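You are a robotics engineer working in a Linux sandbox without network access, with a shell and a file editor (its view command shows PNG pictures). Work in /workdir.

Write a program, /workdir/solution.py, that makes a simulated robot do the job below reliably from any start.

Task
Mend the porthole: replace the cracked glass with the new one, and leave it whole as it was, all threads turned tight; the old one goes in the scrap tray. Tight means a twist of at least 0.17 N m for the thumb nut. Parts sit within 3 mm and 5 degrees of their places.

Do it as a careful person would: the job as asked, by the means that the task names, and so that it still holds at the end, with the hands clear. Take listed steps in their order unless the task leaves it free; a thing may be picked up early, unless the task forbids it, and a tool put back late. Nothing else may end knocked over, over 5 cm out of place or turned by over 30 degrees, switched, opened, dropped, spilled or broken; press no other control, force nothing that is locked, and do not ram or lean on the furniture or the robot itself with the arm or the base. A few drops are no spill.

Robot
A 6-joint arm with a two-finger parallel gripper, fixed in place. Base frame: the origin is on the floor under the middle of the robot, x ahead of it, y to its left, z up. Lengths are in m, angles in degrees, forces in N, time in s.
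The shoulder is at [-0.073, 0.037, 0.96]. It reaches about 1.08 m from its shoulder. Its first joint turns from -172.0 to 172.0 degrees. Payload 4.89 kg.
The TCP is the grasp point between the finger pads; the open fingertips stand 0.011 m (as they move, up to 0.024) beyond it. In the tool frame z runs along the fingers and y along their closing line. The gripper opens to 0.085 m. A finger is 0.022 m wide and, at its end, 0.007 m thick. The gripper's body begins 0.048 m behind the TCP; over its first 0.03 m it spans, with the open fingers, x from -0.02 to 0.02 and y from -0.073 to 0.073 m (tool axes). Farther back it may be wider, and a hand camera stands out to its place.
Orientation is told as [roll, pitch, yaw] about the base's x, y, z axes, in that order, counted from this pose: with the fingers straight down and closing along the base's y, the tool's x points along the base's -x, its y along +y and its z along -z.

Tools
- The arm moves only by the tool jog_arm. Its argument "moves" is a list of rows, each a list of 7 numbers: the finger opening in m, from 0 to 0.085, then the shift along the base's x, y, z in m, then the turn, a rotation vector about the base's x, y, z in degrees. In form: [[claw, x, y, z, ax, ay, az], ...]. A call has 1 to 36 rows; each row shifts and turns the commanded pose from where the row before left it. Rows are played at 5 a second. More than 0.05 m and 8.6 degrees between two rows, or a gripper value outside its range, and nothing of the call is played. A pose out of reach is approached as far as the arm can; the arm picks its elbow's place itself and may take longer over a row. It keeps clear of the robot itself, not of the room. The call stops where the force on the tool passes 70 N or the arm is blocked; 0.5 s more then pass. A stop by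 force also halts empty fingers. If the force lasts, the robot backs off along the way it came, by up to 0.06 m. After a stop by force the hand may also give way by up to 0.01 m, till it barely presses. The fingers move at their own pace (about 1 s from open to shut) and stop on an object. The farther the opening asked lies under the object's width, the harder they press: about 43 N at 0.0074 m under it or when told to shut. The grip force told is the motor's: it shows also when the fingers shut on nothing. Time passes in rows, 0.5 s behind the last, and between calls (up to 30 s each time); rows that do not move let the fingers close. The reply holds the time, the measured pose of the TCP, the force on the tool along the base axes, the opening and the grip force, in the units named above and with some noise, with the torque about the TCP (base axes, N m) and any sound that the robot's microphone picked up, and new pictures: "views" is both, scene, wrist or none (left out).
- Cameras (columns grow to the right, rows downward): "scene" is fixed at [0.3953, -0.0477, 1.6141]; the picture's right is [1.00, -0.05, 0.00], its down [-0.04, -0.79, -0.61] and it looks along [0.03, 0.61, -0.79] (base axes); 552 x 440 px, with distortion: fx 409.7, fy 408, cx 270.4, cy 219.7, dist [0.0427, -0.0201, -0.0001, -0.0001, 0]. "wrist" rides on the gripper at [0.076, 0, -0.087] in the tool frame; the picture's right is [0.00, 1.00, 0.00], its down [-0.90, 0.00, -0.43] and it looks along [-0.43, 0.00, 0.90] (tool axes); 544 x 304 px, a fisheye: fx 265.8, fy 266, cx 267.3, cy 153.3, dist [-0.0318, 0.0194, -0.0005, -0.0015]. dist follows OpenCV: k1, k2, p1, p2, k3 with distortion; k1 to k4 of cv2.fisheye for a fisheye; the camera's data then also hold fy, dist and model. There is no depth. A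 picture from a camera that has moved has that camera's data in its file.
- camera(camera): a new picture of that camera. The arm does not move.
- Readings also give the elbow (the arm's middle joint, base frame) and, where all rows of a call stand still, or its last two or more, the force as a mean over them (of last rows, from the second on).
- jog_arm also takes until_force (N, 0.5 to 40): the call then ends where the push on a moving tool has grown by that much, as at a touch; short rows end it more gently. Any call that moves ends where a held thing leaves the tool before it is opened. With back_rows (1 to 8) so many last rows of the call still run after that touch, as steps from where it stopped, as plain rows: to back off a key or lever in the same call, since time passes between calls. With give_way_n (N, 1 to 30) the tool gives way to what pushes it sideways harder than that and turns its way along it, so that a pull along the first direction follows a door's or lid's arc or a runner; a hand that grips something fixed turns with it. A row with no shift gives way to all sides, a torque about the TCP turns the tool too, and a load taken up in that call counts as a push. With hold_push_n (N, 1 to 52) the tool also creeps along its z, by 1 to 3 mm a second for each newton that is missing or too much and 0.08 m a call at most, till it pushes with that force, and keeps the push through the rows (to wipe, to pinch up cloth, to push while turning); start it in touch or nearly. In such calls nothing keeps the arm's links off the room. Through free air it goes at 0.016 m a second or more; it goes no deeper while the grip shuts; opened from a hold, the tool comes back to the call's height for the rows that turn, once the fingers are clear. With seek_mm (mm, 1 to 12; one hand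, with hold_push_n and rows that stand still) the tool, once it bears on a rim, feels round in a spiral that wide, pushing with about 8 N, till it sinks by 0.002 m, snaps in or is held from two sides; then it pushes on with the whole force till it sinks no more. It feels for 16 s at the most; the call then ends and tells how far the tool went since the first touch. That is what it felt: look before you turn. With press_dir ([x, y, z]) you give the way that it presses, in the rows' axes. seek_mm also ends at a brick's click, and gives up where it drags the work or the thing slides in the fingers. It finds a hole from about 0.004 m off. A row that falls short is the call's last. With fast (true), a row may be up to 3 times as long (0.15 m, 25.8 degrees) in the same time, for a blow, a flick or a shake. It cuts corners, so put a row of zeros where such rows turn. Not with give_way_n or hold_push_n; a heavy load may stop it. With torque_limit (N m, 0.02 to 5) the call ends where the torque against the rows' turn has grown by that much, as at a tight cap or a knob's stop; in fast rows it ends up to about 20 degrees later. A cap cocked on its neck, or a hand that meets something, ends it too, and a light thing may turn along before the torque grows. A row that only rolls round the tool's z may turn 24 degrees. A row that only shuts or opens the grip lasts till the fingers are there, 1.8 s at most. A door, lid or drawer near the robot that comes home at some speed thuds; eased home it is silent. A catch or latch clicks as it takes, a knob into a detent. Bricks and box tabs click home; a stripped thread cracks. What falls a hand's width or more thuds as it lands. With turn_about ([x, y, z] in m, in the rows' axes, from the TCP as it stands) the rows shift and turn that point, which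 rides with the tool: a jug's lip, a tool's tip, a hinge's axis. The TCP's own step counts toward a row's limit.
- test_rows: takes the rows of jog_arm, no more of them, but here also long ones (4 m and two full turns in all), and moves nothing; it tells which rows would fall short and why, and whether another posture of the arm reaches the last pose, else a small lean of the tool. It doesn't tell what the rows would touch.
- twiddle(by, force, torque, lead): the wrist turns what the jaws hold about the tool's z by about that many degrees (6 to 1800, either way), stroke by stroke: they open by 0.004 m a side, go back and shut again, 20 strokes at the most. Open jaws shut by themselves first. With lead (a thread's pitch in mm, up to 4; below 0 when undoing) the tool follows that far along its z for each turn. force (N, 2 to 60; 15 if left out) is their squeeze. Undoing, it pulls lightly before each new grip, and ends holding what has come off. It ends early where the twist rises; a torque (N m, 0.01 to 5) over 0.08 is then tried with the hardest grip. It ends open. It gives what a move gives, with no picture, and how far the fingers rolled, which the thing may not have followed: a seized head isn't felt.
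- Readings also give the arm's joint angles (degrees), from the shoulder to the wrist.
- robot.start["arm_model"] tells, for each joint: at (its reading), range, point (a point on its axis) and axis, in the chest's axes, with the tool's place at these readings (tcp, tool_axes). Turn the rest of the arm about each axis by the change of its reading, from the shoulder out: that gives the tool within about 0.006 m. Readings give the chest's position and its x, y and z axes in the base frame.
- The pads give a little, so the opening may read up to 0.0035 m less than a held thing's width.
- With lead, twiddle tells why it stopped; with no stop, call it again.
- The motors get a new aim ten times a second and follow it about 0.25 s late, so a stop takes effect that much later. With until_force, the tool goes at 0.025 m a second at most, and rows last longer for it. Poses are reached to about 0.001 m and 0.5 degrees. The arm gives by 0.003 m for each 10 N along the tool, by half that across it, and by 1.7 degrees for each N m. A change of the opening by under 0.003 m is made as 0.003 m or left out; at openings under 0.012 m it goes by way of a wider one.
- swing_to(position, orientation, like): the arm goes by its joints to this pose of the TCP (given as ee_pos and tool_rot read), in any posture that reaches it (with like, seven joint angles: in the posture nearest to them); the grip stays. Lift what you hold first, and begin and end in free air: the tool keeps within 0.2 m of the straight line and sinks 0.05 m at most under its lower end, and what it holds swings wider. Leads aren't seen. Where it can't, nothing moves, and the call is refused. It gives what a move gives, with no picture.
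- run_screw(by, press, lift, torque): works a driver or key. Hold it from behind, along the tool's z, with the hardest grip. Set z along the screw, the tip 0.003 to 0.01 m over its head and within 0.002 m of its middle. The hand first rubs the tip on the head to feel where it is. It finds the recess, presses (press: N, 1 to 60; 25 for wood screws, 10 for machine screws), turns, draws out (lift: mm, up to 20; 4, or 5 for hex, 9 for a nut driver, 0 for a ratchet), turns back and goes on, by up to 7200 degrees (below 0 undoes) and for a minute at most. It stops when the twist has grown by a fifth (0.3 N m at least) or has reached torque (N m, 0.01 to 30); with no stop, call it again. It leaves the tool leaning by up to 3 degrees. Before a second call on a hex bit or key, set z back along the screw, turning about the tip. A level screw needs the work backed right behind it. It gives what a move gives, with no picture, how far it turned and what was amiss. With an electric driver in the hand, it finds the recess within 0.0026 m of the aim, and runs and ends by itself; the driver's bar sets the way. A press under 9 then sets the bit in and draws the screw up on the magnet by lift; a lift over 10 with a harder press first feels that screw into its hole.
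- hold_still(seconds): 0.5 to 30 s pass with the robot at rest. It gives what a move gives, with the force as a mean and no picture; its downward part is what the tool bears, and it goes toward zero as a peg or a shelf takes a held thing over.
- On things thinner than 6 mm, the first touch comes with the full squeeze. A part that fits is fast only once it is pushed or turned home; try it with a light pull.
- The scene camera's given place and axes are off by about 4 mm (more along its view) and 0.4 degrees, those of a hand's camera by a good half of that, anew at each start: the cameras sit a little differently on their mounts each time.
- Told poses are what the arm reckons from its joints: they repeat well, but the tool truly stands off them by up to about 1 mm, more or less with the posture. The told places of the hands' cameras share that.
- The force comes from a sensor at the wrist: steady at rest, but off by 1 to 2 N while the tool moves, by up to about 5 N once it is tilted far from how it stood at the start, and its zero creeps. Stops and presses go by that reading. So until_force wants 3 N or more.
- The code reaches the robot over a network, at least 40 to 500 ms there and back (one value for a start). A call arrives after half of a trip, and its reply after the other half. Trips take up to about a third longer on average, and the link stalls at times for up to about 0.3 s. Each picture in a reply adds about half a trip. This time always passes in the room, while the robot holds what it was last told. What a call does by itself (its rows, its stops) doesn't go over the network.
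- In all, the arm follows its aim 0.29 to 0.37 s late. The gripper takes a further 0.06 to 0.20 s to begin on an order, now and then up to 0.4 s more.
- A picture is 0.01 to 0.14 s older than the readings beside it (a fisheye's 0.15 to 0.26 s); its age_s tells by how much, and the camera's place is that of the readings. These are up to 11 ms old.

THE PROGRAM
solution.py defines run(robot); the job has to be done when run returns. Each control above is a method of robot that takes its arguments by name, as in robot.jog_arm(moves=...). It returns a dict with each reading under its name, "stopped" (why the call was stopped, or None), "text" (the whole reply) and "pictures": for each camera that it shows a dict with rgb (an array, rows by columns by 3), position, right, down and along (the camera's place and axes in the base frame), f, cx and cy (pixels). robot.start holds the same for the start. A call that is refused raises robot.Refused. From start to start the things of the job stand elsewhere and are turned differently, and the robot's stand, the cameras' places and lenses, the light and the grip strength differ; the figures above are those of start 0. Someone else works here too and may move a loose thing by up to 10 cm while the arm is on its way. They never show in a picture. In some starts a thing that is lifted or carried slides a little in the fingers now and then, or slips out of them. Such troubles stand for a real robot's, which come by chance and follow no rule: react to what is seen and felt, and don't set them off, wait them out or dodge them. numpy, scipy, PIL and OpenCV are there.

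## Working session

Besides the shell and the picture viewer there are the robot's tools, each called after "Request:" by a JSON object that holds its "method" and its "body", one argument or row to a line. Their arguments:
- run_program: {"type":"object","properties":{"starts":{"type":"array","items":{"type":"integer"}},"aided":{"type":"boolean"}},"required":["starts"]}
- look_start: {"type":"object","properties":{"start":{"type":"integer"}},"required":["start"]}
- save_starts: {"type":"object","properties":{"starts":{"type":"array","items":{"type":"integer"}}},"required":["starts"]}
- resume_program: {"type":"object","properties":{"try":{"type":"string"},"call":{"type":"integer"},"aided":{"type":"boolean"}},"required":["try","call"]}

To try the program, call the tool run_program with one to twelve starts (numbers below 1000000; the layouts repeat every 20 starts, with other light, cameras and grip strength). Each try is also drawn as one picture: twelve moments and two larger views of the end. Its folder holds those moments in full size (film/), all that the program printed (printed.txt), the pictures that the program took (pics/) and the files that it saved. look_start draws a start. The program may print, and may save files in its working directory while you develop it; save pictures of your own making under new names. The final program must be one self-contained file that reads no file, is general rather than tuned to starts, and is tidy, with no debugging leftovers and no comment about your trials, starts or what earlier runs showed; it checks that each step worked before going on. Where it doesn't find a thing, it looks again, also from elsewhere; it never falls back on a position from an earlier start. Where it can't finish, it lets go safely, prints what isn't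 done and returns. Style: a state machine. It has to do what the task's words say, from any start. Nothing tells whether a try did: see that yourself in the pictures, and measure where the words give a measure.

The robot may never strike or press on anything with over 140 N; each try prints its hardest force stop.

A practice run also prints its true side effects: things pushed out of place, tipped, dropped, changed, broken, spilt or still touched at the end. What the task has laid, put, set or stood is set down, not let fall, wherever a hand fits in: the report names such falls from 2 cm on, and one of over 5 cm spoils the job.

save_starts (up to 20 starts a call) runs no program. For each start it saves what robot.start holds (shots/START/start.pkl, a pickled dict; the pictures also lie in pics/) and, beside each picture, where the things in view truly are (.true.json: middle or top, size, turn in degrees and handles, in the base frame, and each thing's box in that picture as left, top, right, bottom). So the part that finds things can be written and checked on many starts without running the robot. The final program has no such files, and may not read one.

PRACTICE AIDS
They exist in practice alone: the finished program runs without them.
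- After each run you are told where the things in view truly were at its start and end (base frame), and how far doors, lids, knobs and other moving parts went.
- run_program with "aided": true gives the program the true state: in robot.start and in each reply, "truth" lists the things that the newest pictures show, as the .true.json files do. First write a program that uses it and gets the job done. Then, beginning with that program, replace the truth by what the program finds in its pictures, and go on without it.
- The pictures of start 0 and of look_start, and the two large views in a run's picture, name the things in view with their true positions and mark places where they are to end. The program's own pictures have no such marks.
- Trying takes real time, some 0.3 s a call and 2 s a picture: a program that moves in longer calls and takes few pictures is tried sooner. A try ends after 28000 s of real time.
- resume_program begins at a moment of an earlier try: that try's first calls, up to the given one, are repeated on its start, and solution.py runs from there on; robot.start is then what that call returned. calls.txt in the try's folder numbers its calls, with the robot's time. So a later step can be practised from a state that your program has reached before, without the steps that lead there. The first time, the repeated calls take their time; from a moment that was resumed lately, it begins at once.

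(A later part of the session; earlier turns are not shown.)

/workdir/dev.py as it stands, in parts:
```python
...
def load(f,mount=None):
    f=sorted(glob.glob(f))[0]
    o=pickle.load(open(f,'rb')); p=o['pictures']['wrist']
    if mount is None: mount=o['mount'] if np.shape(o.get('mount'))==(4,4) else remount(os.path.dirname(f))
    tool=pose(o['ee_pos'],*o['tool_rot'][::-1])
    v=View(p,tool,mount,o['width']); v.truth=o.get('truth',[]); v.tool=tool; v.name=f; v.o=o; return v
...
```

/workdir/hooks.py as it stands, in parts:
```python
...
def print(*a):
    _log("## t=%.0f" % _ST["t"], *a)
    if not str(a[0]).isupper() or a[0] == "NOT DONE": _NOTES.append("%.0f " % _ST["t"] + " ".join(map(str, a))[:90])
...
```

```bash
cd /workdir; cat hooks.py; cat x_exp.py; cat dev.py; cat src/a_vision.py
```

```text
# ---- development hooks (never part of the final program) ----
import pickle as _pk, builtins as _b, traceback as _tb, time as _t, sys as _sys
_LOG = open("log.txt", "w", buffering=1)
_NOTES = []
_ST = {"n": 0, "calls": 0, "truth": [], "t": 0, "seen": {}, "stop": None, "resume": None}
def _log(*a): _b.print(*a, file=_LOG)
def print(*a):
    _log("## t=%.0f" % _ST["t"], *a)
    if not str(a[0]).isupper() or a[0] == "NOT DONE": _NOTES.append("%.0f " % _ST["t"] + " ".join(map(str, a))[:90])
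def _f(T): return "[%.1f %.1f %.1f y%.1f t%.1f]" % (*(1000 * T[:3, 3]), yaw_of(T), tilt_of(T)) if T is not None else "None"
class _Robot:
    def __init__(s, r): s.r = r; s.start = r.start; s.Refused = r.Refused; s.note(r.start)
    def note(s, o):
        for t in o.get("truth") or []:
            if t["name"] == "thumb nut" or "centre" not in t: continue
            old = _ST["seen"].get(t["name"]); _ST["seen"][t["name"]] = np.array(t["centre"])
            if old is not None and np.linalg.norm(old - t["centre"]) > 0.008 and t["name"] not in ("porthole guard", "porthole bezel", "porthole gasket", "cracked glass") and "plug" not in t["name"]: _log("JUMP", t["name"], old, t["centre"])
    def __getattr__(s, name):
        def call(**kw):
            o = getattr(s.r, name)(**kw); _ST["calls"] += 1
            if "ee_pos" in o:
                _ST["t"] = o["time"]
                g = " ".join("%s=%s" % (k, v) for k, v in kw.items() if k not in ("moves", "views"))
                _log("  c%d t=%.1f n=%d %s" % (_ST["calls"], o["time"], len(kw.get("moves", [])), g), o["ee_pos"], o["tool_rot"], "F", o["ft_force"], "Tz", o["wrist_torque"][2], "w", o["width"], o["grip_force"], "q7", o["joint angles"][6], (o["stopped"] or "")[:50], *[l for l in o["text"].split("\n") if "sound" in l or "heard" in l])
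            if o.get("pictures"):
                if o.get("truth"): _ST["truth"] = o["truth"]; s.note(o)
                o["mount"] = _ST["job"].arm.mount
                _pk.dump(o, open("%03d.pkl" % _ST["n"], "wb")); _log("  pic", _ST["n"]); _ST["n"] += 1
            return o
        return call
_NAMES = {"cracked glass": "cracked glass", "new glass": "glass", "gasket": "porthole gasket", "bezel": "porthole bezel", "guard": "porthole guard", "frame": "porthole frame", "scrap tray": "scrap tray", "board": "porthole parts board"}
def _true(thing, T):
    c = [t for t in _ST["truth"] if t["name"] == _NAMES.get(thing.name, "thumb nut")]
    if not c or T is None: return ""
    def mid(t): return np.array(t["centre"]) - (polar(0.01175, t["yaw"] + 90) if thing.name in ("bezel", "guard") else 0)
    t = min(c, key=lambda t: np.linalg.norm(mid(t) - T[:3, 3]))
    return "err %s tilt %s" % (np.round(1000 * (apply(T, (0, 0, t["size"][2] / 2)) - mid(t)), 1).tolist(), t["tilt"])
def _wrap(cls, name, after):
    f = getattr(cls, name)
    def g(self, *a, **k):
        r = f(self, *a, **k); _log(name.upper(), after(self, r, *a)); return r
    g.__name__ = name; setattr(cls, name, g)
_wrap(Bench, "spot", lambda s, r, th, v, c, rad: "%s r=%.2f %s %.2f %s" % (th.name, rad, _f(r[0]), r[1], _true(th, r[0])))
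_wrap(Bench, "candidates", lambda s, r, p, v, c, rad: "%s r=%.2f " % (p.name, rad) + " ".join("%s %.2f" % (_f(w), a) for w, a in r[:3]))
_wrap(Bench, "locate", lambda s, r, p: "%s %s %s" % (p.name, _f(p.where), _true(p, p.where)))
_wrap(Bench, "calibrate", lambda s, r: "%s %s %s" % (np.round(s.arm.mount[:3, 3] * 1000, 1), _f(s.frame.where), _true(s.frame, s.frame.where)))
_wrap(Bench, "survey", lambda s, r: _pk.dump((s.spots[0, 0], s.bare, s.unknown), open("map%d.pk" % s.surveys, "wb")))
_wrap(Handler, "lower", lambda s, r, g, b: "%s %.1f" % (s.held.name, 1000 * r))
_wrap(Handler, "choose", lambda s, r, *a: _f(r))
_wrap(Handler, "sight_grip", lambda s, r, v: "%s felt %s near %s %.2f far %s %.2f felt-%s" % (s.held.name, _f(s.seen[0]), _f(s.seen[1][0]), s.seen[1][1], _f(s.seen[2][0]), s.seen[2][1], _true(s.held, v.hand @ s.seen[0])))
def _set_down(self, goal, f=Handler.set_down):
    self.carry(goal); grip = self.grip; self.sight_grip(self.arm.look()); self.grip = grip
    self.lower(goal, 0.006); self.release()
Handler.set_down = _set_down
def _snapshot(job, name):
    b = job.bench; things = [b.frame, b.tray, b.board, *b.parts]
    return dict(state=name, where=[t.where for t in things], parts=[(p.fitted, p.seat, p.holder is b.tray) for p in b.parts], mount=job.arm.mount, aim=job.arm.aim, opening=job.arm.opening,
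                maps=(b.spots, b.bare, b.unknown, b.surveys), turns=[job.spanner.turns_out[n] for n in b.nuts], left=len(job.to_remove))
def _restore(job, d):
    b = job.bench
    for t, w in zip([b.frame, b.tray, b.board, *b.parts], d["where"]): t.where = w
    for p, (f, s, h) in zip(b.parts, d["parts"]): p.fitted, p.seat, p.holder = f, s, b.tray if h else b.frame
    job.arm.mount, job.arm.aim, job.arm.opening = d["mount"], d["aim"], d["opening"]
    b.spots, b.bare, b.unknown, b.surveys = d["maps"]
    for n, t in zip(b.nuts, d["turns"]): job.spanner.turns_out[n] = t
    job.to_remove = job.to_remove[3 - d["left"]:]
    return getattr(job, d["state"])
def _state(name):
    f = getattr(Job, name)
    def g(self):
        _log("== STATE", name, "t=%.0f call %d" % (_ST["t"], _ST["calls"]))
        if name != "recover" and _ST["calls"]: _pk.dump(_snapshot(self, name), open("state%d.pk" % _ST["calls"], "wb"))
        if name == _ST["stop"]: return None
        return f(self)
    g.__name__ = name; setattr(Job, name, g)
for _n in [n for n in vars(Job) if n.startswith(("find_", "remove_", "scrap_", "fit_", "tighten_", "inspect", "recover"))]: _state(_n)
def run(robot):
    if _ST["resume"]: robot.start["pictures"] = _pk.load(open(_ST["resume"].rsplit("/", 1)[0] + "/001.pkl", "rb"))["pictures"]
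    job = _ST["job"] = Job(_Robot(robot))
    try: job.run(_restore(job, _pk.load(open(_ST["resume"], "rb"))) if _ST["resume"] else job.find_porthole)
    except Exception: _log(_tb.format_exc()); _NOTES.append(_tb.format_exc()[-400:])
    _b.print("cpu %.0f" % _t.process_time(), "; ".join(_NOTES[:8]), "..." * (len(_NOTES) > 8))
def _nuts(job, tag):
    job.arm.opening = WIDE
    job.bench.check(job.bench.frame)
    out = []
    for n in job.bench.nuts:
        t = min([t for t in _ST["truth"] if t["name"] == "thumb nut"], key=lambda t: np.linalg.norm(np.array(t["centre"]) - n.where[:3, 3]))
        out.append("%d z%.0f" % (t["yaw"], 1000 * t["centre"][2]))
    _log("NUTS", tag, out, [(t["name"][9:], t["centre"][2], t["tilt"]) for t in _ST["truth"] if t["name"] in ("porthole guard", "porthole gasket", "porthole bezel")])
def _prof(job, nut, total, step, wrist, limit=9):
    sp, arm = job.spanner, job.arm
    sp.go_to(nut, wrist); arm.set_fingers(nut.squeeze); out = []
    for _ in range(int(abs(total / step))):
        sp.stroke(nut, np.sign(total) * step); tz = arm.reading["wrist_torque"][2]; out.append("%d" % round(100 * tz))
        if abs(tz) > limit: break
    _log("PROF", nut.name, total, " ".join(out))
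def _exp(job):
    sp, nuts = job.spanner, job.bench.nuts
    _nuts(job, "start")
    for nut in nuts:
        _prof(job, nut, 150, 5, 160); sp.stroke(nut, 160); sp.let_go()
    _nuts(job, "loose")
    for total in (-100, -50, -50, -50, -40, -40):
        for nut in nuts:
            _prof(job, nut, total, 5, -60); sp.let_go()
        _nuts(job, "round")
    return None
Job.find_new_glass = _exp
import os,pickle,glob,sys,time,numpy as np,cv2
np.set_printoptions(precision=4,suppress=True,linewidth=170)
for f in sorted(glob.glob('/workdir/src/*.py')): exec(compile(open(f).read(),f,'exec'))
def remount(d):
    """calibrates the rigid mount for an old run from its pictures 1..5"""
    key='/workdir/v/mnt_'+d.strip('/').replace('/','_')+'.npy'
    if os.path.exists(key): return np.load(key)
    os_=[pickle.load(open(f,'rb')) for f in sorted(glob.glob(d+'/00[1-5]*.pkl'))]
    H=[pose(o['ee_pos'],*o['tool_rot'][::-1]) for o in os_]
    M0=np.linalg.inv(H[0])@told_camera(os_[0]['pictures']['wrist'])
    vs=[View(o['pictures']['wrist'],h,M0,o['width']) for o,h in zip(os_,H)]
    t=[t for t in os_[1]['truth'] if t['name']=='porthole frame'][0]; T0=pose([*t['centre'][:2],0.74],t['yaw']+90)
    def place(x):
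        for v in vs: v.camera=v.hand@nudged(M0,x[:6])
        return nudged(T0,np.array([x[6],x[7],0,0,0,x[8]]))
    x=adjust(Frame.assembled,place,vs,np.r_[[.003]*3,[.006]*3,.003,.003,.03],(7,6,5,4,3,2,2,1.5,1.5))
    print('remount',d,np.round(x*1000,1),'%.2f'%agreement(Frame.assembled,place(x),vs))
    M=nudged(M0,x[:6]); np.save(key,M); return M
def load(f,mount=None):
    f=sorted(glob.glob(f))[0]
    o=pickle.load(open(f,'rb')); p=o['pictures']['wrist']
    if mount is None: mount=o['mount'] if np.shape(o.get('mount'))==(4,4) else remount(os.path.dirname(f))
    tool=pose(o['ee_pos'],*o['tool_rot'][::-1])
    v=View(p,tool,mount,o['width']); v.truth=o.get('truth',[]); v.tool=tool; v.name=f; v.o=o; return v
def tru(v,name): return [t for t in v.truth if t['name']==name]
def draw(v,items=(),sc=2,mask=True,crop=None):
    im=cv2.resize(np.clip(v.rgb[:,:,::-1]*(110/v.rgb.mean()),0,255).astype(np.uint8),None,fx=sc,fy=sc,interpolation=cv2.INTER_CUBIC)
    if mask:
        cs,_=cv2.findContours(cv2.resize(v.clear,None,fx=sc,fy=sc).astype(np.uint8),cv2.RETR_LIST,cv2.CHAIN_APPROX_SIMPLE); cv2.drawContours(im,cs,-1,(255,255,0),1)
    for marks,T in items:
        px,n,fa=(a[0] for a in cast(marks,T[None],v))
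        for p,k,f in zip(px,marks[:,12],fa):
            if f: cv2.circle(im,tuple(np.round(((p+.5)*sc-.5)*16).astype(int)),20,[(255,0,255),(0,0,255),(255,0,0),(255,255,255)][min(3,int(k))],-1,cv2.LINE_AA,4)
    if crop is not None:
        c=(v.project(np.array(crop[0],float))*sc).astype(int); h=crop[1]*sc
        im=cv2.getRectSubPix(im,(2*h,2*h),(float(c[0]),float(c[1])))
    return im
def mont(ims,cols,out='v/a.png'):
    H=max(i.shape[0] for i in ims);W=max(i.shape[1] for i in ims)
    ims=[cv2.copyMakeBorder(i,0,H-i.shape[0],0,W-i.shape[1],0) for i in ims]
    while len(ims)%cols: ims.append(ims[0]*0)
    cv2.imwrite(out,np.vstack([np.hstack(ims[i:i+cols]) for i in range(0,len(ims),cols)]))
def tpose(t,z=None):
    c=np.array(t['centre'],float); y=t['yaw']+90
    if t['name'] in('porthole bezel','porthole guard'): c=c-polar(0.01175,y)
    if z is not None: c[2]=z
    return pose(c,y)
from scipy.optimize import least_squares
def dims(make,d0,T0,vs,sp=(.003,.003,.0005,.01,.01,.03),reaches=(4,3,2,2,1.5),ds=0.002):
    d0=np.array(d0); sp=np.r_[sp,[ds]*len(d0)]; x=np.zeros(len(sp))
    place=lambda x:(nudged(T0,x[:6]),make(*(d0+x[6:])))
    for reach in reaches:
        T,M=place(x*sp); M=np.c_[M,np.arange(len(M))]; F=[trace(M,T,v,reach) for v in vs]
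        def res(x):
            T,M=place(x*sp)
            return np.r_[np.concatenate([((v.project(apply(T,M[o[:,13].astype(int),:3]))-p)*n).sum(1)*np.sqrt(s) for v,(o,p,n,s) in zip(vs,F)]),x*0.3]
        x=least_squares(res,x,loss='cauchy',f_scale=0.25*reach,max_nfev=6).x
    T,M=place(x*sp); print(vs[0].name[5:].ljust(36),np.round((x*sp)[:6]*1000,1),np.round(1000*(d0+(x*sp)[6:]),1),'%.2f'%agreement(M,T,vs)); return M,T
"""Mend the porthole: strip it, scrap the cracked glass, fit the new one, rebuild and tighten it."""
import copy

import cv2
import numpy as np
from scipy.spatial.transform import Rotation

# ---------------------------------------------------------------------------------------------
# Poses are 4 x 4 matrices in the base frame. Lengths are in m and angles in degrees. The hand's
# pose is that of the TCP, with z pointing back from the fingers and the camera on its -x side.
# ---------------------------------------------------------------------------------------------
UP = np.array([0.0, 0.0, 1.0])
RANDOM = np.random.default_rng(0)


def pose(place=(0, 0, 0), yaw=0.0, pitch=0.0, roll=0.0):
    matrix = np.eye(4)
    matrix[:3, :3] = Rotation.from_euler("xyz", [roll, pitch, yaw], degrees=True).as_matrix()
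    matrix[:3, 3] = place
    return matrix


def nudged(matrix, step):
    """The pose shifted by step[:3] and turned about its own origin by the vector step[3:] (rad)."""
    result = matrix.copy()
    result[:3, 3] += step[:3]
    result[:3, :3] = Rotation.from_rotvec(step[3:]).as_matrix() @ matrix[:3, :3]
    return result


def apply(matrix, points):
    return np.asarray(points, float) @ matrix[:3, :3].T + matrix[:3, 3]


def yaw_of(matrix):
    return np.degrees(np.arctan2(matrix[1, 0] - matrix[0, 1], matrix[0, 0] + matrix[1, 1]))


def tilt_of(matrix):
    return np.degrees(np.arccos(np.clip(matrix[2, 2], -1, 1)))


def wrap(angle, period=360.0):
    return (angle + period / 2) % period - period / 2


def apart(first, second):
    """Level distance between the origins of two poses."""
    return np.linalg.norm(first[:2, 3] - second[:2, 3])


def polar(radius, angle, z=0.0):
    return np.array([radius * np.cos(np.radians(angle)), radius * np.sin(np.radians(angle)), z])


def finger_reach(opening):
    """How far the fingertips stand beyond the TCP."""
    return np.sqrt(0.0575 ** 2 - (opening / 2 - 0.0055) ** 2) - 0.033


# ---------------------------------------------------------------------------------------------
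# Pictures
# ---------------------------------------------------------------------------------------------
EDGE, HOLE, RIDGE, BRASS, GREY, RED, WOOD, GREEN = range(8)
HUES = {  # log(R / G) and log(G / B), with their spreads
    BRASS: (0.25, 0.92, 0.17, 0.30),
    GREY: (0.0, 0.06, 0.12, 0.16),
    RED: (0.90, 0.17, 0.32, 0.25),
    WOOD: (0.33, 0.32, 0.16, 0.18),
    GREEN: (-0.33, 0.24, 0.19, 0.20),
}
EDGE_LEVEL = 0.06
RIDGE_LEVEL = 0.04


def blur(image, sigma):
    return cv2.GaussianBlur(image, (0, 0), sigma)


def sample(image, pixels):
    """Interpolated values of an image at a two-dimensional array of pixel positions."""
    return cv2.remap(image, pixels.astype(np.float32), None, cv2.INTER_LINEAR)


def box(xs, ys, zs):
    return np.array([(x, y, z) for x in xs for y in ys for z in zs], float)


def finger_blocks(opening):
    """The corners of six-sided blocks that make up the fingers, in the hand's axes."""
    tip, inner = -finger_reach(opening), opening / 2
    sections = [((0.011, inner + 0.0005, inner + 0.007, tip),
                 (0.011, inner + 0.0005, inner + 0.007, tip + 0.038)),
                ((0.008, inner + 0.004, inner + 0.007, tip + 0.012),
                 (0.010, inner + 0.004, inner + 0.017, tip + 0.034)),
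                ((0.014, inner + 0.001, inner + 0.024, tip + 0.037),
                 (0.016, inner / 2 + 0.008, inner + 0.026, tip + 0.068))]
    return [np.vstack([box((-half, half), (side * near, side * far), (z,))
                       for half, near, far, z in ends]) for ends in sections for side in (1, -1)]


def told_camera(picture):
    camera = np.eye(4)
    camera[:3] = np.array([picture[key] for key in ("right", "down", "along", "position")]).T
    return camera


class View:
    """A picture with its camera, and the cues in it that shapes are matched against. The wrist
    camera is placed by the hand's pose and its mount on the hand."""

    def __init__(self, picture, hand=None, mount=None, opening=None):
        self.lens, self.hand = picture, hand
        self.camera = told_camera(picture) if hand is None else hand @ mount
        self.rgb = picture["rgb"].astype(np.float32)
        self.clear = self.unhidden(opening)
        self.cues = self.extract_cues()
        self.blurred = {}

    @property
    def eye(self):
        return self.camera[:3, 3]

    def in_hand(self):
        """The same view, reckoned in the hand's axes."""
        view = copy.copy(self)
        view.camera = np.linalg.inv(self.hand) @ self.camera
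        return view

    def share(self, kind, points):
        """How much of a hue shows at the points; NaN where they are hidden."""
        pixels = self.project(points).reshape(-1, points.shape[-2], 2)
        shares = sample(self.cues[kind], pixels)[..., 0]
        return np.where(sample(self.clear, pixels) > 0.99, shares, np.nan).reshape(points.shape[:-1])

    def project(self, points):
        kind = points.dtype
        local = (points - self.eye.astype(kind)) @ self.camera[:3, :3].astype(kind)
        x, y, z = local[..., 0], local[..., 1], local[..., 2]
        k = [float(value) for value in self.lens["dist"]]
        if self.lens["model"] == "fisheye":
            radius = np.sqrt(x * x + y * y) + 1e-9
            angle = np.minimum(np.arctan2(radius, z), 1.5)
            a2 = angle * angle
            scale = angle * (1 + a2 * (k[0] + a2 * (k[1] + a2 * (k[2] + a2 * k[3])))) / radius
        else:
            z = np.maximum(z, 1e-3)
            r2 = np.minimum((x * x + y * y) / (z * z), 1.0)
            scale = (1 + r2 * (k[0] + r2 * k[1])) / z
        return np.stack([self.lens["cx"] + self.lens["f"] * scale * x,
                         self.lens["cy"] + self.lens["fy"] * scale * y], -1)

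    def unhidden(self, opening):
        """1 where the picture shows the room; 0 on the fingers, the border and the black corners."""
        clear = np.zeros(self.rgb.shape[:2], np.uint8)
        clear[3:-3, 3:-3] = 1
        if self.hand is not None:
            rows, columns = np.indices(clear.shape)
            clear[np.hypot(columns - self.lens["cx"], rows - self.lens["cy"]) > 260] = 0
            for block in finger_blocks(opening):
                corners = apply(self.hand, block)
                between = (corners[:, None] + corners[None]).reshape(-1, 3) / 2
                hull = cv2.convexHull(np.round(self.project(between)).astype(np.int32))
                cv2.fillConvexPoly(clear, hull, 0)
            clear = cv2.erode(clear, np.ones((5, 5), np.uint8))
        return clear.astype(np.float32)

    def extract_cues(self):
        """Two maps for each kind of cue: a vector for the three kinds of line, a share for hues."""
        smooth = blur(self.rgb, 0.8)
        light = blur(self.rgb.mean(2), 6) + 15
        dy, dx = np.gradient(smooth, axis=(0, 1))
        cues = np.zeros((len(HUES) + 3,) + light.shape + (2,), np.float32)

        def directed(size, first, second):
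            return np.dstack([first, second]) * (size / (np.hypot(first, second) + 1e-6))[..., None]

        cues[EDGE] = directed(np.sqrt((dx * dx + dy * dy).mean(2)) / (EDGE_LEVEL * light),
                              (dx * dx - dy * dy).sum(2), (2 * dx * dy).sum(2))
        cues[HOLE] = np.dstack([dx[..., 0], dy[..., 0]]) / (2 * EDGE_LEVEL * light[..., None])
        wy, wx = np.gradient(smooth.mean(2))
        (xy, xx), yy = np.gradient(wx), np.gradient(wy)[0]
        crest = np.maximum(np.hypot(xx - yy, 2 * xy) - xx - yy, 0) / 2
        cues[RIDGE] = directed(crest / (RIDGE_LEVEL * light), yy - xx, -2 * xy)
        level = np.log(smooth + 3)
        warm, yellow = level[..., 0] - level[..., 1], level[..., 1] - level[..., 2]
        for kind, (u, v, du, dv) in HUES.items():
            distance = ((warm - u) / du) ** 2 + ((yellow - v) / dv) ** 2
            cues[kind, ..., 0] = 1 / (1 + (distance / 2) ** 2)
        return cues

    def spread(self, sigma):
        """The cues, levelled and spread over sigma pixels, as one flat table."""
        if sigma not in self.blurred:
            maps = self.cues.copy()
            for kind in (EDGE, HOLE, RIDGE):
                size = np.linalg.norm(maps[kind], axis=2, keepdims=True)
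                wide = blur(maps[kind] * size / (0.5 + size ** 2), sigma) * (1 + sigma)
                maps[kind] = wide / (0.6 + np.linalg.norm(wide, axis=2, keepdims=True))
            for kind in HUES:
                maps[kind] = blur(maps[kind], sigma * 0.6)
            self.blurred[sigma] = maps.reshape(-1, 2)
        return self.blurred[sigma]


# ---------------------------------------------------------------------------------------------
# Shapes. A shape is a table of marks: place, tangent, the normals of two faces (the mark shows
# when either is turned to the camera) and the kind of cue that is expected there.
# ---------------------------------------------------------------------------------------------
def ring(kind, radius, z, count, face=1, wall=False, centre=(0, 0, 0), span=(0, 360)):
    marks = []
    for angle in span[0] + (np.arange(count) + 0.5) * (span[1] - span[0]) / count:
        out = polar(1, angle)
        sides = [face * UP if face else out, out if wall or not face else face * UP]
        marks.append([*(polar(radius, angle, z) + centre), *polar(face or 1, angle + 90),
                      *sides[0], *sides[1], kind])
    return np.array(marks)


def line(kind, start, end, count):
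    start, end = np.array(start, float), np.array(end, float)
    way = (end - start) / np.linalg.norm(end - start)
    return np.array([[*(start + (end - start) * (i + 0.5) / count), *way, *UP, *UP, kind]
                     for i in range(count)])


def repeated(times, *tables):
    """The marks, copied evenly round the z axis."""
    marks = np.vstack(tables)
    copies = []
    for i in range(times):
        vectors = marks[:, :12].reshape(-1, 4, 3) @ pose(yaw=360 * i / times)[:3, :3].T
        copies.append(np.c_[vectors.reshape(-1, 12), marks[:, 12]])
    return np.vstack(copies)


def cast(marks, poses, view):
    """For each pose and mark: its pixel, the normal of its line there, and whether it faces us."""
    turns, places = poses[:, :3, :3], poses[:, None, :3, 3]
    marks = marks.astype(poses.dtype)
    points = marks[:, :3] @ turns.transpose(0, 2, 1) + places
    pixels = view.project(points)
    ahead = view.project(points + 0.001 * marks[:, 3:6] @ turns.transpose(0, 2, 1)) - pixels
    normals = ahead[..., ::-1] * np.array([-1, 1], poses.dtype)
    normals /= np.sqrt((normals ** 2).sum(-1, keepdims=True)) + 1e-9
    sight = (view.eye.astype(poses.dtype) - places) @ turns - marks[:, :3]
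    facing = np.maximum((sight * marks[:, 6:9]).sum(-1), (sight * marks[:, 9:12]).sum(-1))
    return pixels, normals, facing > 0.15 * np.sqrt((sight ** 2).sum(-1))


def probes(kinds, normals):
    """What the two maps of a cue are multiplied by, for lines with these normals."""
    c, s = normals[..., 0], normals[..., 1]
    first = np.where(kinds == HOLE, c, np.where(kinds > RIDGE, 1, c * c - s * s))
    return first, np.where(kinds == HOLE, s, 2 * c * s)


def rough_match(marks, poses, views, sigma):
    """How well the shape suits the blurred cues of the views, for many poses at once."""
    kinds = marks[:, 12].astype(int)
    groups = np.c_[kinds <= RIDGE, kinds > RIDGE].astype(np.float32)
    total, count = np.zeros((2, len(poses), 2), np.float32)
    for view in views:
        height, width = view.clear.shape
        for start in range(0, len(poses), 2000):
            batch = slice(start, start + 2000)
            pixels, normals, facing = cast(marks, poses[batch].astype(np.float32), view)
            index = (np.clip(pixels[..., 1] + 0.5, 0, height - 1).astype(int) * width
                     + np.clip(pixels[..., 0] + 0.5, 0, width - 1).astype(int))
            cue = view.spread(sigma)[index + kinds * height * width]
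            first, second = probes(kinds, normals)
            clear = view.clear.ravel()[index] * facing
            total[batch] += (clear * (cue[..., 0] * first + cue[..., 1] * second)) @ groups
            count[batch] += (0.4 * facing + 0.6 * clear) @ groups
    lines, hues = (total / (count + 1)).T
    return (lines + 0.15) * (hues + 0.15) if groups[:, 1].any() else lines


def trace(marks, where, view, reach):
    """Looks across each line mark for its line. Gives the marks, line points, normals, strengths."""
    marks = marks[marks[:, 12] <= RIDGE]
    pixels, normals, facing = (array[0] for array in cast(marks, where[None], view))
    shown = facing & (sample(view.clear, pixels[None])[0] > 0.99)
    marks, pixels, normals = marks[shown], pixels[shown], normals[shown]
    offsets = np.arange(-reach - 1, reach + 1.01, 0.5)
    profile = np.zeros((len(marks), len(offsets)))
    for kind in np.unique(marks[:, 12]).astype(int):
        own = marks[:, 12] == kind
        cue = sample(view.cues[kind], pixels[own, None] + offsets[:, None] * normals[own, None])
        first, second = probes(kind, normals[own, None])
        across = np.maximum(cue[..., 0] * first + cue[..., 1] * second, 0)
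        profile[own] = across ** 3 / ((cue ** 2).sum(-1) + 1e-6)
    before, middle, after = profile[:, :-4], profile[:, 2:-2], profile[:, 4:]
    crest = (middle >= profile[:, 1:-3]) & (middle >= profile[:, 3:-1])
    strength = crest * middle ** 2 / (0.3 + middle ** 2)
    rank = strength * middle ** 0.3 * np.exp(-0.5 * (offsets[2:-2] / reach) ** 2)
    best = (np.arange(len(marks)), rank.argmax(1))
    bend = np.maximum(2 * middle[best] - before[best] - after[best], 1e-6)
    shift = offsets[2:-2][best[1]] + np.clip((after[best] - before[best]) / (2 * bend), -0.6, 0.6)
    return marks, pixels + shift[:, None] * normals, normals, strength[best]


def adjust(marks, place, views, spreads, reaches=(3, 2, 2, 1.5, 1.5)):
    """Least-squares fit of a shape's lines. place(x) gives the pose for the unknowns x, which are
    expected to lie within their spreads of zero; it may also move the cameras."""
    x = np.zeros(len(spreads))
    for reach in reaches:
        found = [trace(marks, place(x * spreads), view, reach) for view in views]

        def misses(x):
            where = place(x * spreads)
            return np.concatenate([((view.project(apply(where, own[:, :3])) - points) * normals).sum(1)
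                                   for view, (own, points, normals, _) in zip(views, found)])

        miss = misses(x)
        slopes = np.array([misses(x + step) - miss for step in 0.01 * np.eye(len(x))]).T / 0.01
        strengths = np.concatenate([entry[3] for entry in found])
        step = np.zeros(len(x))
        for _ in range(4):
            weights = strengths / (1 + ((miss + slopes @ step) / (0.4 * reach)) ** 2) ** 2
            step = -np.linalg.solve(slopes.T @ (slopes * weights[:, None]) + np.eye(len(x)),
                                    slopes.T @ (miss * weights) + x)
        x += step
    return x * spreads


def hue_shares(marks, where, views):
    """For each mark of hue that shows in a view, how well its hue is borne out."""
    shares = []
    for view in views:
        facing = cast(marks, where[None], view)[2][0]
        for kind in HUES:
            points = apply(where, marks[facing & (marks[:, 12] == kind), :3])
            if len(points):
                shares.extend(view.share(kind, points))
    return [share for share in shares if not np.isnan(share)]


def agreement(marks, where, views):
    """The share of the shape's lines that the views bear out at this pose, lessened where its
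    hues are wrong or little of it shows."""
    lines = []
    for view in views:
        own, points, _, strength = trace(marks, where, view, 2)
        miss = np.linalg.norm(view.project(apply(where, own[:, :3])) - points, axis=1)
        lines.extend(strength / (1 + miss ** 4))
    enough = 0.2 * (marks[:, 12] <= RIDGE).sum() * min(len(views), 2)
    hues = hue_shares(marks, where, views) or [1.0]
    return sum(lines) / max(len(lines), enough) * min(1.0, np.mean(hues) / 0.6)


# How far a first guess may be off: shifts along, then turns about, x, y and z.
FREE = np.array([0.004, 0.004, 0.004, 0.14, 0.14, 0.14])
LEVEL = np.array([0.004, 0.004, 1e-5, 1e-4, 1e-4, 0.06])
GRIPPED = np.array([0.003, 0.0006, 0.003, 0.015, 0.10, 0.04])


def refine(marks, guess, views, freedom):
    """The pose near the guess that fits best, and its agreement."""
    where = nudged(guess, adjust(marks, lambda x: nudged(guess, x), views, freedom))
    return where, agreement(marks, where, views)


def scattered(poses, count, spreads):
    """Each pose, followed by count - 1 random neighbours of it."""
    steps = RANDOM.normal(size=(len(poses), count, 6)) * spreads
    steps *= RANDOM.choice([0.3, 1.0], size=steps.shape)
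    steps[:, 0] = 0
    result = np.repeat(poses, count, axis=0)
    steps = steps.reshape(-1, 6)
    result[:, :3, 3] += steps[:, :3]
    result[:, :3, :3] = Rotation.from_rotvec(steps[:, 3:]).as_matrix() @ result[:, :3, :3]
    return result


def leading(poses, scores, count, cell):
    """The best poses, with no two of them alike in lean and in the same cell of that size."""
    poses = poses[np.argsort(-scores)[:30 * count]]
    cells = np.round(np.c_[poses[:, :3, 3] / cell, poses[:, :3, 2] / 0.3]).astype(int)
    return poses[np.sort(np.unique(cells, axis=0, return_index=True)[1])[:count]]


def search(marks, seeds, views, freedom, prior=lambda poses: 1.0, cell=0.005):
    """Climbs from the most promising seeds to the poses that fit best, best first. The prior
    weighs poses by how plausible they are."""
    few = marks[::1 + len(marks) // 60]
    poses, scores = seeds, rough_match(few, seeds, views, 3) * prior(seeds)
    for sigma, keep, trials, size in ((3, 120, 30, 1.2), (3, 80, 40, 1), (2, 50, 40, 0.8),
                                      (2, 30, 50, 0.6), (1, 20, 50, 0.4), (1, 12, 60, 0.25)):
        poses = scattered(leading(poses, scores, keep, cell), trials, size * freedom)
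        scores = rough_match(few if sigma == 3 else marks, poses, views, sigma) * prior(poses)
        scores = scores.reshape(-1, trials)
        poses, scores = poses[scores.argmax(1) + trials * np.arange(len(scores))], scores.max(1)
    fits = [refine(marks, guess, views, freedom) for guess in leading(poses, scores, 6, cell)]
    return sorted(fits, key=lambda fit: -fit[1])
```

```bash
cd /workdir; grep -h "PROF\|NUTS" runs/016_start222/log.txt; for s in 168 181 222 223 224 230 239; do echo == $s; grep -h "TIGHTEN" runs/015_start$s/log.txt | cut -c1-420; done
```

```text
NUTS start ['-78 z807', '-78 z807', '-78 z807'] [('gasket', 0.783, 0), ('bezel', 0.792, 0), ('guard', 0.806, 0)]
PROF first nut 150 -17 -24 -22 -16 -13 -7 0 -2 -1 -3 0 0 -1 -1 -1 -1 -1 -1 -1 -1 -1 -1 -2 -2 -1 -1 -2 -3 -3 -3
PROF second nut 150 -24 -22 -17 -15 -9 -5 -4 -2 -3 -1 -3 -3 -2 -1 -1 -2 -2 -2 -1 -1 -2 -1 -2 -3 -3 -2 -1 -4 -3 -1
PROF third nut 150 -9 -23 -23 -17 -14 -9 -3 0 -2 -1 -1 0 -1 -1 -2 -2 -1 -2 -1 -2 -1 -3 0 -1 -2 -1 -3 0 0 -2
NUTS loose ['-135 z808', '-129 z808', '-136 z808'] [('gasket', 0.783, 0), ('bezel', 0.792, 0), ('guard', 0.806, 0)]
PROF first nut -100 4 5 3 4 3 3 3 4 3 4 4 3 4 3 3 3 2 4 2 2
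PROF second nut -100 4 4 4 4 5 3 2 3 3 0 3 2 4 3 2 3 5 2 2 2
PROF third nut -100 4 4 3 4 3 0 2 4 2 3 2 3 4 4 3 3 4 4 3 3
NUTS round ['125 z808', '131 z808', '124 z808'] [('gasket', 0.783, 0), ('bezel', 0.792, 0), ('guard', 0.806, 0)]
PROF first nut -50 4 1 4 3 0 2 3 4 4 3
PROF second nut -50 3 3 2 3 3 2 2 3 3 3
PROF third nut -50 3 1 4 3 3 2 2 2 3 3
NUTS round ['75 z808', '82 z808', '73 z808'] [('gasket', 0.783, 0), ('bezel', 0.792, 0), ('guard', 0.806, 0)]
PROF first nut -50 3 2 3 2 4 4 4 3 2 3
PROF second nut -50 3 2 3 4 4 4 4 5 4 2
PROF third nut -50 4 1 3 3 3 3 2 4 4 4
NUTS round ['25 z808', '32 z808', '23 z808'] [('gasket', 0.783, 0), ('bezel', 0.792, 0), ('guard', 0.806, 0)]
PROF first nut -50 3 3 2 4 4 3 3 5 2 4
PROF second nut -50 3 3 3 4 4 4 5 4 3 3
PROF third nut -50 4 3 3 3 4 4 4 5 5 4
NUTS round ['-26 z808', '-19 z808', '-26 z807'] [('gasket', 0.783, 0), ('bezel', 0.792, 0), ('guard', 0.806, 0)]
PROF first nut -40 4 3 3 4 5 8 12 19
PROF second nut -40 3 4 5 5 5 7 12 14
PROF third nut -40 3 2 5 5 7 13 16 7
NUTS round ['-65 z807', '-58 z807', '-60 z807'] [('gasket', 0.783, 0), ('bezel', 0.792, 0), ('guard', 0.806, 0)]
PROF first nut -40 25 26 38 26 17 13 37 48
PROF second nut -40 19 24 28 29 30 19 13 34
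PROF third nut -40 25 22 10 25 25 31 44 46
NUTS round ['-78 z807', '-78 z807', '-78 z807'] [('gasket', 0.783, 0), ('bezel', 0.792, 0), ('guard', 0.806, 0)]
== 168
## t=1062 TIGHTEN first nut 0.13 2 3 2 3 2 2 1 3 1 3 2 2 3 2 2 3 3 1 1 2 1 2 1 3 2 3 2 2 1 2 0 2 2 2 2 1 2 2 1 1 2 1 2 2 1 2 2 1 2 1 2 2 2 4 4 3 3 1 2 2 3 3 3 12 15
## t=1081 TIGHTEN second nut 0.13 3 6 7 9 10 14
## t=1105 TIGHTEN third nut 0.13 4 2 4 3 5 4 6 7 7 13 17
## t=1244 TIGHTEN first nut 0.4 20 21 22 23 19 15 8 8 17 27 32 22 23 18 16 8 15 28 35 28 23 20 13 6 13 25 34 28 22 19 9 3 26 32 27 25 17 8 -3 15 35 37 21 21 16 4 12 27 37 26 23 17 5 5 27 34 27 24 17 8 12 27 37 31 23 19 8 7 27 35 38 26 19 | 2 11 28 31 30 23 16 5 9 26 32 28 24 19 6 8 25 37 28 25 15 8 9 21 44
## t=1290 TIGHTEN second nut 0.4 6 6 3 9 18 18 28 37 37 28 21 16 4 20 38 39 28 22 14 3 23 39 33 31 21 14 7 27 41
## t=1440 TIGHTEN third nut 0.4 8 14 12 14 28 20 12 3 27 32 20 22 23 26 26 22 20 16 6 13 27 32 28 25 18 16 4 17 30 32 34 22 18 9 8 22 34 28 23 19 14 6 18 28 32 28 23 17 7 12 27 33 32 24 17 11 9 30 39 33 27 14 7 6 23 39 32 22 19 11 6 24 40 | 24 22 13 3 20 37 26 17 17 6 0 20 30 25 18 5 -3 5 19 33 22 10 -1 -4 18 27 23 11 9 -5 -1 22 32 34 28 16 10 10 28 42
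## t=1461 TIGHTEN first nut 0.4 20 9 13 30 42
## t=1522 TIGHTEN second nut 0.4 5 3 3 4 8 14 27 30 35 28 21 11 5 23 39 28 25 16 10 8 30 38 31 26 16 8 13 32 37 28 24 16 9 15 32 6 7 7 7 9 9 14 14 42
## t=1559 TIGHTEN third nut 0.4 22 13 5 -2 -3 20 27 21 12 3 -9 22 31 34 30 21 12 7 26 42
== 181
## t=945 TIGHTEN first nut 0.13 4 2 2 1 2 1 5 1 0 2 0 1 2 0 3 3 1 3 3 0 2 3 2 1 -1 3 2 2 1 0 2 3 3 1 1 1 1 1 1 1 1 0 1 0 0 1 2 2 5 4 4 4 8 4 3 6 9 10 11 10 13 14
## t=966 TIGHTEN second nut 0.13 5 3 3 5 3 1 3 6 13 17
## t=982 TIGHTEN third nut 0.13 2 1 1 2 2 7 14
## t=1004 TIGHTEN first nut 0.4 13 16 23 27 28 41
## t=1026 TIGHTEN second nut 0.4 12 16 31 22 1 6 5 7 5 10 7 19 33 45
## t=1052 TIGHTEN third nut 0.4 26 3 10 12 15 15 19 25 31 35 36 36 34 28 18 15 24 42
## t=1087 TIGHTEN first nut 0.4 33 25 19 6 25 36 37 37 31 26 18 11 28 37 38 36 26 16 10 13 20 43
## t=1098 TIGHTEN second nut 0.4 45
## t=1112 TIGHTEN third nut 0.4 22 16 3 37 48
== 222
## t=947 TIGHTEN first nut 0.13 3 5 1 4 4 3 2 4 2 5 4 4 3 4 2 4 6 3 4 5 3 4 3 4 4 4 3 5 5 4 3 2 4 4 2 4 4 5 3 4 5 4 4 7 5 4 5 3 5 6 6 5 5 6 7 9 10 11 9 11 13 14
## t=962 TIGHTEN second nut 0.13 14
## t=982 TIGHTEN third nut 0.13 3 3 2 4 6 5 9 12 18
## t=1038 TIGHTEN first nut 0.4 11 17 15 16 18 20 32 28 32 34 36 37 28 24 18 12 19 30 34 30 40 24 23 15 18 28 39 40 38 27 20 10 21 35 46
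## t=1069 TIGHTEN second nut 0.4 11 18 18 18 12 28 17 4 10 10 9 12 10 10 24 26 40 42
## t=1085 TIGHTEN third nut 0.4 10 10 24 46
## t=1104 TIGHTEN first nut 0.4 41
## t=1119 TIGHTEN second nut 0.4 10 21 39 49
## t=1134 TIGHTEN third nut 0.4 16 15 25 43
== 223
## t=954 TIGHTEN first nut 0.13 0 -2 -1 1 0 1 0 0 -1 1 1 0 -1 0 2 -2 -1 -1 -1 0 -1 0 1 2 1 -2 -1 1 -1 1 -1 -1 1 2 -1 1 -1 0 -1 1 -5 0 -1 2 2 -2 -1 0 0 1 0 1 0 4 1 2 3 5 3 4 4 7 11 8 16
## t=972 TIGHTEN second nut 0.13 0 0 2 6 10 15
## t=1016 TIGHTEN third nut 0.13 0 0 -1 1 -1 1 -2 0 1 2 1 0 2 1 1 1 4 5 3 5 4 4 3 5 4 6 7 6 11 7 3 4 12 8 11 10 5 5 9 17
## t=1156 TIGHTEN first nut 0.4 15 12 0 17 24 26 23 17 9 4 13 28 31 22 19 1 5 19 32 32 18 17 12 4 19 31 33 31 20 13 7 20 16 30 22 21 15 6 23 37 31 25 22 14 9 25 40 28 20 18 9 7 21 28 28 22 15 13 11 28 33 30 23 18 11 14 28 33 28 25 15 11 16 | 23 30 26 20 12 6 23 33 23 22 19 11 7 24 37 28 24 11 7 6 18 28 27 16 16 9 7 26 28 14 17 4 6 -1 23 26 23 19 14 9 8 16 33 27 18 4 12 11 24 28 24 22 14 6 5 24 28
## t=1289 TIGHTEN second nut 0.4 5 6 -1 0 -3 0 -1 1 -2 2 8 16 34 18 -4 2 1 4 1 -1 4 26 32 27 19 13 9 11 23 32 30 24 14 11 17 27 30 21 18 16 6 22 37 31 26 20 14 10 23 39 28 26 18 12 12 24 35 30 24 18 11 16 32 33 28 20 17 9 16 30 4 7 8 | 4 12 11 14 13 35 24 22 18 11 14 27 34 32 24 17 8 14 27 37 28 24 18 11 18 33 35 28 20 17 5 21 36 34 26 22 14 8 23 40 28 27 19 11 10 28 33 32 24 19 10 17 31 33 28 23 15
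## t=1424 TIGHTEN third nut 0.4 7 7 12 8 12 16 17 24 38 31 27 18 12 12 31 35 28 23 17 9 16 28 37 27 16 14 10 18 32 31 26 21 15 3 20 34 32 23 21 12 -1 20 37 27 25 17 15 5 20 22 30 32 34 25 23 15 11 14 30 34 26 15 16 5 12 30 35 20 17 18 9 15 31 | 14 22 17 12 13 26 35 31 22 17 10 12 27 34 25 23 13 5 17 28 32 26 18 15 8 13 35 32 26 20 11 5 20 34 33 24 15 12 4 23 37 30 22 20 12 7 25 40 28 27 17 11 7 23 39 30 24
## t=1452 TIGHTEN first nut 0.4 10 18 32 33 30 21 14 4 21 33 32 26 20 12 8 25 41
## t=1536 TIGHTEN second nut 0.4 24 19 15 10 8 25 27 11 16 19 21 22 30 32 34 31 24 16 11 14 28 33 26 21 14 12 18 32 35 25 21 16 9 18 36 32 22 20 15 6 21 34 31 24 21 16 7 24 39 30 25 18 13 10 23 39 15 23 17 12 8 25 35 32 24 19 5 11 30 35 28 25 15 | -2 24 42
## t=1670 TIGHTEN third nut 0.4 27 36 30 23 21 11 16 31 36 30 24 12 10 15 27 35 26 20 13 11 18 26 35 28 21 15 8 18 36 32 25 22 14 6 20 32 28 27 23 15 6 23 39 31 21 21 10 9 28 39 32 24 17 14 15 27 36 30 20 17 10 15 32 35 24 22 15 9 19 35 34 28 22 | 11 9 27 33 28 25 17 10 14 26 33 26 23 17 10 13 32 34 26 21 18 4 17 36 30 26 21 13 4 23 35 32 24 7 12 8 23 40 32 23 16 11 12 28 18 28 19 19 10 13 31 34 24 20 17 10 17
== 224
## t=966 TIGHTEN first nut 0.13 1 2 1 1 1 1 0 2 0 0 1 1 2 2 1 1 2 3 2 2 0 2 2 1 3 4 3 3 1 2 3 4 4 2 3 1 0 1 1 2 3 1 1 2 3 1 2 1 2 3 3 4 3 2 4 1 2 3 4 9 11 11 13 15
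## t=984 TIGHTEN second nut 0.13 4 4 4 4 5 14
## t=1005 TIGHTEN third nut 0.13 1 3 4 3 4 5 2 6 10 25
## t=1038 TIGHTEN first nut 0.4 13 15 20 24 26 27 33 31 27 21 17 11 15 28 41
## t=1153 TIGHTEN second nut 0.4 4 18 27 12 7 10 8 8 8 9 9 13 35 36 36 27 19 9 15 31 39 9 17 14 16 15 17 18 20 26 35 28 25 9 -8 14 39 33 33 25 6 4 14 25 18 24 27 22 11 10 8 32 25 38 24 18 12 0 14 34 30 28 22 10 2 11 37 38 31 18 9 3 22 | 33 31 25 17 9 13 34 39 31 28 16 8 13 32 24 35 28 25 16 8 0 28 41
## t=1179 TIGHTEN third nut 0.4 3 2 7 8 6 0 0 1 1 3 1 3 12 31 43
## t=1316 TIGHTEN first nut 0.4 36 34 23 1 4 -8 12 31 26 11 12 6 -1 15 39 32 17 8 1 -9 11 30 28 22 8 -1 2 24 38 16 17 8 1 7 18 35 19 19 12 -3 9 27 36 26 19 11 0 10 23 32 25 20 9 -5 2 32 28 24 16 6 -2 14 37 36 21 17 8 0 16 32 27 19 14 | -7 8 24 34 19 13 12 1 10 28 32 21 19 11 -1 13 31 27 20 19 6 -2 9 31 31 23 16 -1 -5 12 35 28 18 13 5 5 18 41
## t=1439 TIGHTEN second nut 0.4 4 9 24 27 23 13 5 3 3 21 28 24 18 8 -7 5 24 34 23 15 9 3 1 24 39 30 20 11 5 4 25 33 26 22 15 -2 5 21 36 25 22 12 -6 5 28 35 25 17 11 -8 4 22 35 25 15 12 -2 3 23 32 24 18 13 3 3 27 35 28 20 10 -5 8 25 | 14 23 9 4 -2 20 38 30 21 6 5 -1 23 39 30 15 17 9 3 23 39 30 20 12 1 1 21 43
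## t=1462 TIGHTEN third nut 0.4 18 5 -1 0 2 3 2 0 6 18 44
== 230
## t=1260 TIGHTEN first nut 0.13 2 2 2 2 3 2 0 2 1 3 2 2 1 4 1 2 2 1 1 2 2 3 2 2 2 3 3 2 2 2 3 2 0 3 2 3 2 3 2 3 0 2 0 1 1 3 3 1 2 3 2 4 2 3 4 3 3 3 2 3 4 4 2 3 5 5 3 5 3 5 5 4 31
## t=1277 TIGHTEN second nut 0.13 5 7 12 14
## t=1292 TIGHTEN third nut 0.13 5 5 6 8 11 21
## t=1347 TIGHTEN first nut 0.4 21 20 10 6 -5 28 31 18 7 20 -4 -3 11 33 39 27 4 10 15 8 18 30 28 28 19 14 0 15 31 30 24 18 19 6 3 9 41
## t=1494 TIGHTEN second nut 0.4 18 23 30 17 11 9 9 12 11 13 14 34 34 26 21 17 4 20 34 36 28 25 16 10 19 35 34 30 22 20 9 15 28 23 13 15 20 16 19 23 22 31 20 25 19 8 6 11 33 37 28 23 20 8 11 31 38 32 17 19 12 11 25 33 28 16 16 9 3 -4 15 26 21 | 12 18 17 9 3 14 19 27 27 16 14 5 5 19 21 16 19 4 19 0 0 2 18 31 30 26 16 10 4 12 30 28 28 20 15 -3 15 22 28 27 18 11 3 6 22 34 23 11 8 -3 -3 26 31 11 14 10 -1
## t=1519 TIGHTEN third nut 0.4 1 2 3 6 -1 2 3 2 3 2 8 2 6 41
## t=1546 TIGHTEN first nut 0.4 14 -9 18 35 37 31 24 15 6 21 42
## t=1689 TIGHTEN second nut 0.4 19 18 23 22 24 19 12 -7 18 24 23 21 22 17 7 3 11 28 35 19 13 5 -2 6 22 28 23 9 7 -11 18 26 19 21 17 0 -1 14 36 32 24 6 7 10 26 38 9 19 6 1 4 33 34 19 20 11 -2 15 27 28 24 18 5 2 13 31 28 17 17 10 5 21 36 | 24 15 5 -3 19 30 21 17 14 3 -3 27 40 25 19 8 0 6 20 36 31 17 5 6 10 33 33 26 19 12 -6 15 28 20 19 15 1 -2 20 32 24 18 16 -3 5 19 31 21 22 5 1 3 33 31 21 14 9
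## t=1708 TIGHTEN third nut 0.4 0 3 3 6 -3 3 18 43
== 239
## t=999 TIGHTEN first nut 0.13 4 6 4 5 5 5 6 5 6 5 6 6 4 4 5 5 5 5 5 5 3 2 4 4 4 3 4 3 5 4 3 -1 4 4 4 4 4 2 6 3 4 4 4 3 4 5 3 4 5 5 4 5 4 5 5 6 6 6 7 10 10 10 11 11 13 15
## t=1014 TIGHTEN second nut 0.13 9 19
## t=1028 TIGHTEN third nut 0.13 5 5 4 4 15
## t=1179 TIGHTEN first nut 0.4 31 20 28 30 32 27 22 24 15 8 20 27 30 31 31 21 18 5 19 38 39 30 25 18 15 13 24 34 32 28 12 18 12 17 25 33 32 28 22 15 7 26 34 28 27 15 13 7 19 26 36 30 21 11 8 17 27 32 30 24 18 9 13 33 35 32 11 22 8 10 27 38 34 | 22 16 -12 18 32 35 28 26 11 14 16 28 38 31 26 22 14 14 31 39 34 25 13 16 10 24 40 31 30 15 15 9 22 31 35 26 22 7 7 20 32 35 28 17 17 2 20 35 34 26 20 19 -7 18 28 35 31
## t=1250 TIGHTEN second nut 0.4 27 31 34 27 21 16 15 30 39 35 30 20 16 10 23 8 8 15 14 19 17 18 24 33 38 21 26 17 12 21 32 39 31 27 20 13 8 31 37 31 27 20 13 20 33 36 31 26 16 8 25 38 34 30 23 17 9 28 43
## t=1294 TIGHTEN third nut 0.4 16 26 38 38 31 25 14 6 27 40 16 9 14 12 14 13 18 21 28 35 31 26 16 7 23 34 32 28 21 16 11 28 43
## t=1322 TIGHTEN first nut 0.4 38 39 32 27 17 11 25 37 36 30 23 17 9 28 46
## t=1344 TIGHTEN second nut 0.4 20 13 16 23 38 33 30 22 17 14 30 44
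## t=1366 TIGHTEN third nut 0.4 24 21 15 8 20 39 38 33 26 20 11 28 46
```

```bash
cd /workdir; ls runs/015_start222 | head -20; ls runs/015_start222/*.txt; cat runs/015_start222/printed.txt | head -50; python3 - <<'E'
import json,glob
f=sorted(glob.glob('/workdir/shots/*/pics/*scene.true.json'))[0]
for t in json.load(open(f)) if isinstance(json.load(open(f)),list) else json.load(open(f)).items(): print(t)
E
```

```text
000.pkl
001.pkl
002.pkl
003.pkl
004.pkl
005.pkl
006.pkl
007.pkl
008.pkl
009.pkl
010.pkl
011.pkl
012.pkl
013.pkl
014.pkl
015.pkl
016.pkl
017.pkl
018.pkl
019.pkl
runs/015_start222/calls.txt
runs/015_start222/log.txt
runs/015_start222/printed.txt
cpu 37  
('time_s', 0.0)
('things', [{'name': 'porthole frame', 'centre': [0.502, 0.466, 0.774], 'size': [0.17, 0.17, 0.069], 'yaw': -97.0, 'tilt': 0, 'foot_top_z': [0.74, 0.809], 'box': [266, 232, 340, 298]}, {'name': 'glass', 'centre': [0.572, 0.324, 0.758], 'size': [0.052, 0.052, 0.016], 'yaw': -171.0, 'tilt': 0, 'foot_top_z': [0.75, 0.766], 'box': [329, 302, 354, 327]}, {'name': 'porthole gasket', 'centre': [0.502, 0.466, 0.783], 'size': [0.058, 0.058, 0.008], 'yaw': -97.0, 'tilt': 0, 'foot_top_z': [0.779, 0.787], 'box': [292, 249, 316, 267]}, {'name': 'porthole bezel', 'centre': [0.514, 0.464, 0.792], 'size': [0.099, 0.088, 0.009], 'yaw': -97.0, 'tilt': 0, 'foot_top_z': [0.787, 0.796], 'box': [290, 239, 328, 272]}, {'name': 'porthole guard', 'centre': [0.514, 0.464, 0.806], 'size': [0.099, 0.088, 0.02], 'yaw': -97.0, 'tilt': 0, 'foot_top_z': [0.796, 0.816], 'box': [292, 239, 328, 271]}, {'name': 'thumb nut', 'centre': [0.549, 0.46, 0.807], 'size': [0.025, 0.025, 0.014], 'yaw': -97.0, 'tilt': 0, 'foot_top_z': [0.8, 0.814], 'box': [320, 246, 331, 257]}, {'name': 'thumb nut', 'centre': [0.484, 0.509, 0.807], 'size':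 [0.025, 0.025, 0.014], 'yaw': -97.0, 'tilt': 0, 'foot_top_z': [0.8, 0.814], 'box': [291, 230, 301, 241]}, {'name': 'thumb nut', 'centre': [0.474, 0.428, 0.807], 'size': [0.025, 0.025, 0.014], 'yaw': -97.0, 'tilt': 0, 'foot_top_z': [0.8, 0.814], 'box': [289, 259, 300, 270]}, {'name': 'cracked glass', 'centre': [0.502, 0.466, 0.776], 'size': [0.052, 0.052, 0.016], 'yaw': -97.0, 'tilt': 0, 'foot_top_z': [0.768, 0.784], 'box': [296, 250, 313, 268]}, {'name': 'scrap', 'top': [0.535, 0.66, 0.744], 'size': [0.124, 0.114], 'yaw': -78.0}])
```

```bash
cd /workdir; ls shots | tr '\n' ' '; python3 - <<'E'
import json,glob
for k in range(20):
    f=glob.glob('/workdir/shots/%d/pics/*scene.true.json'%k)
    if f: print(k,[t['centre'][:2] for t in json.load(open(f[0]))['things'] if t['name']=='porthole frame'],end=' ')
E
grep -m2 "SPOT frame\|CALIBRATE" runs/015_start222/log.txt; grep -m1 CALIBRATE runs/015_start223/log.txt;  grep -m1 CALIBRATE runs/015_start224/log.txt
```

```text
0 1 10 11 12 13 14 15 16 17 18 19 2 3 4 5 6 7 8 9 0 [[0.502, 0.466]] 1 [[0.531, 0.366]] 2 [[0.573, 0.47]] 3 [[0.708, 0.563]] 4 [[0.678, 0.577]] 5 [[0.473, 0.475]] 6 [[0.567, 0.465]] 7 [[0.481, 0.461]] 8 [[0.722, 0.415]] 9 [[0.623, 0.471]] 10 [[0.708, 0.461]] 11 [[0.533, 0.475]] 12 [[0.641, 0.427]] 13 [[0.465, 0.461]] 14 [[0.626, 0.568]] 15 [[0.637, 0.472]] 16 [[0.592, 0.374]] 17 [[0.616, 0.567]] 18 [[0.681, 0.416]] 19 [[0.511, 0.456]] SPOT frame r=0.70 [569.0 487.1 740.0 y-77.9 t0.0] 0.65 err [-4.0, 17.2, 0.5] tilt 0
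SPOT frame r=0.01 [569.9 468.9 740.0 y-77.8 t0.0] 0.69 err [-3.1, -1.1, 0.5] tilt 0
CALIBRATE [-75.2  -2.1  88.8] [708.3 562.8 740.0 y-2.1 t0.0] err [0.3, -0.2, 0.5] tilt 0
CALIBRATE [-75.1   1.   87.3] [677.5 577.7 740.0 y-0.5 t0.0] err [-0.5, 0.7, 0.5] tilt 0
```

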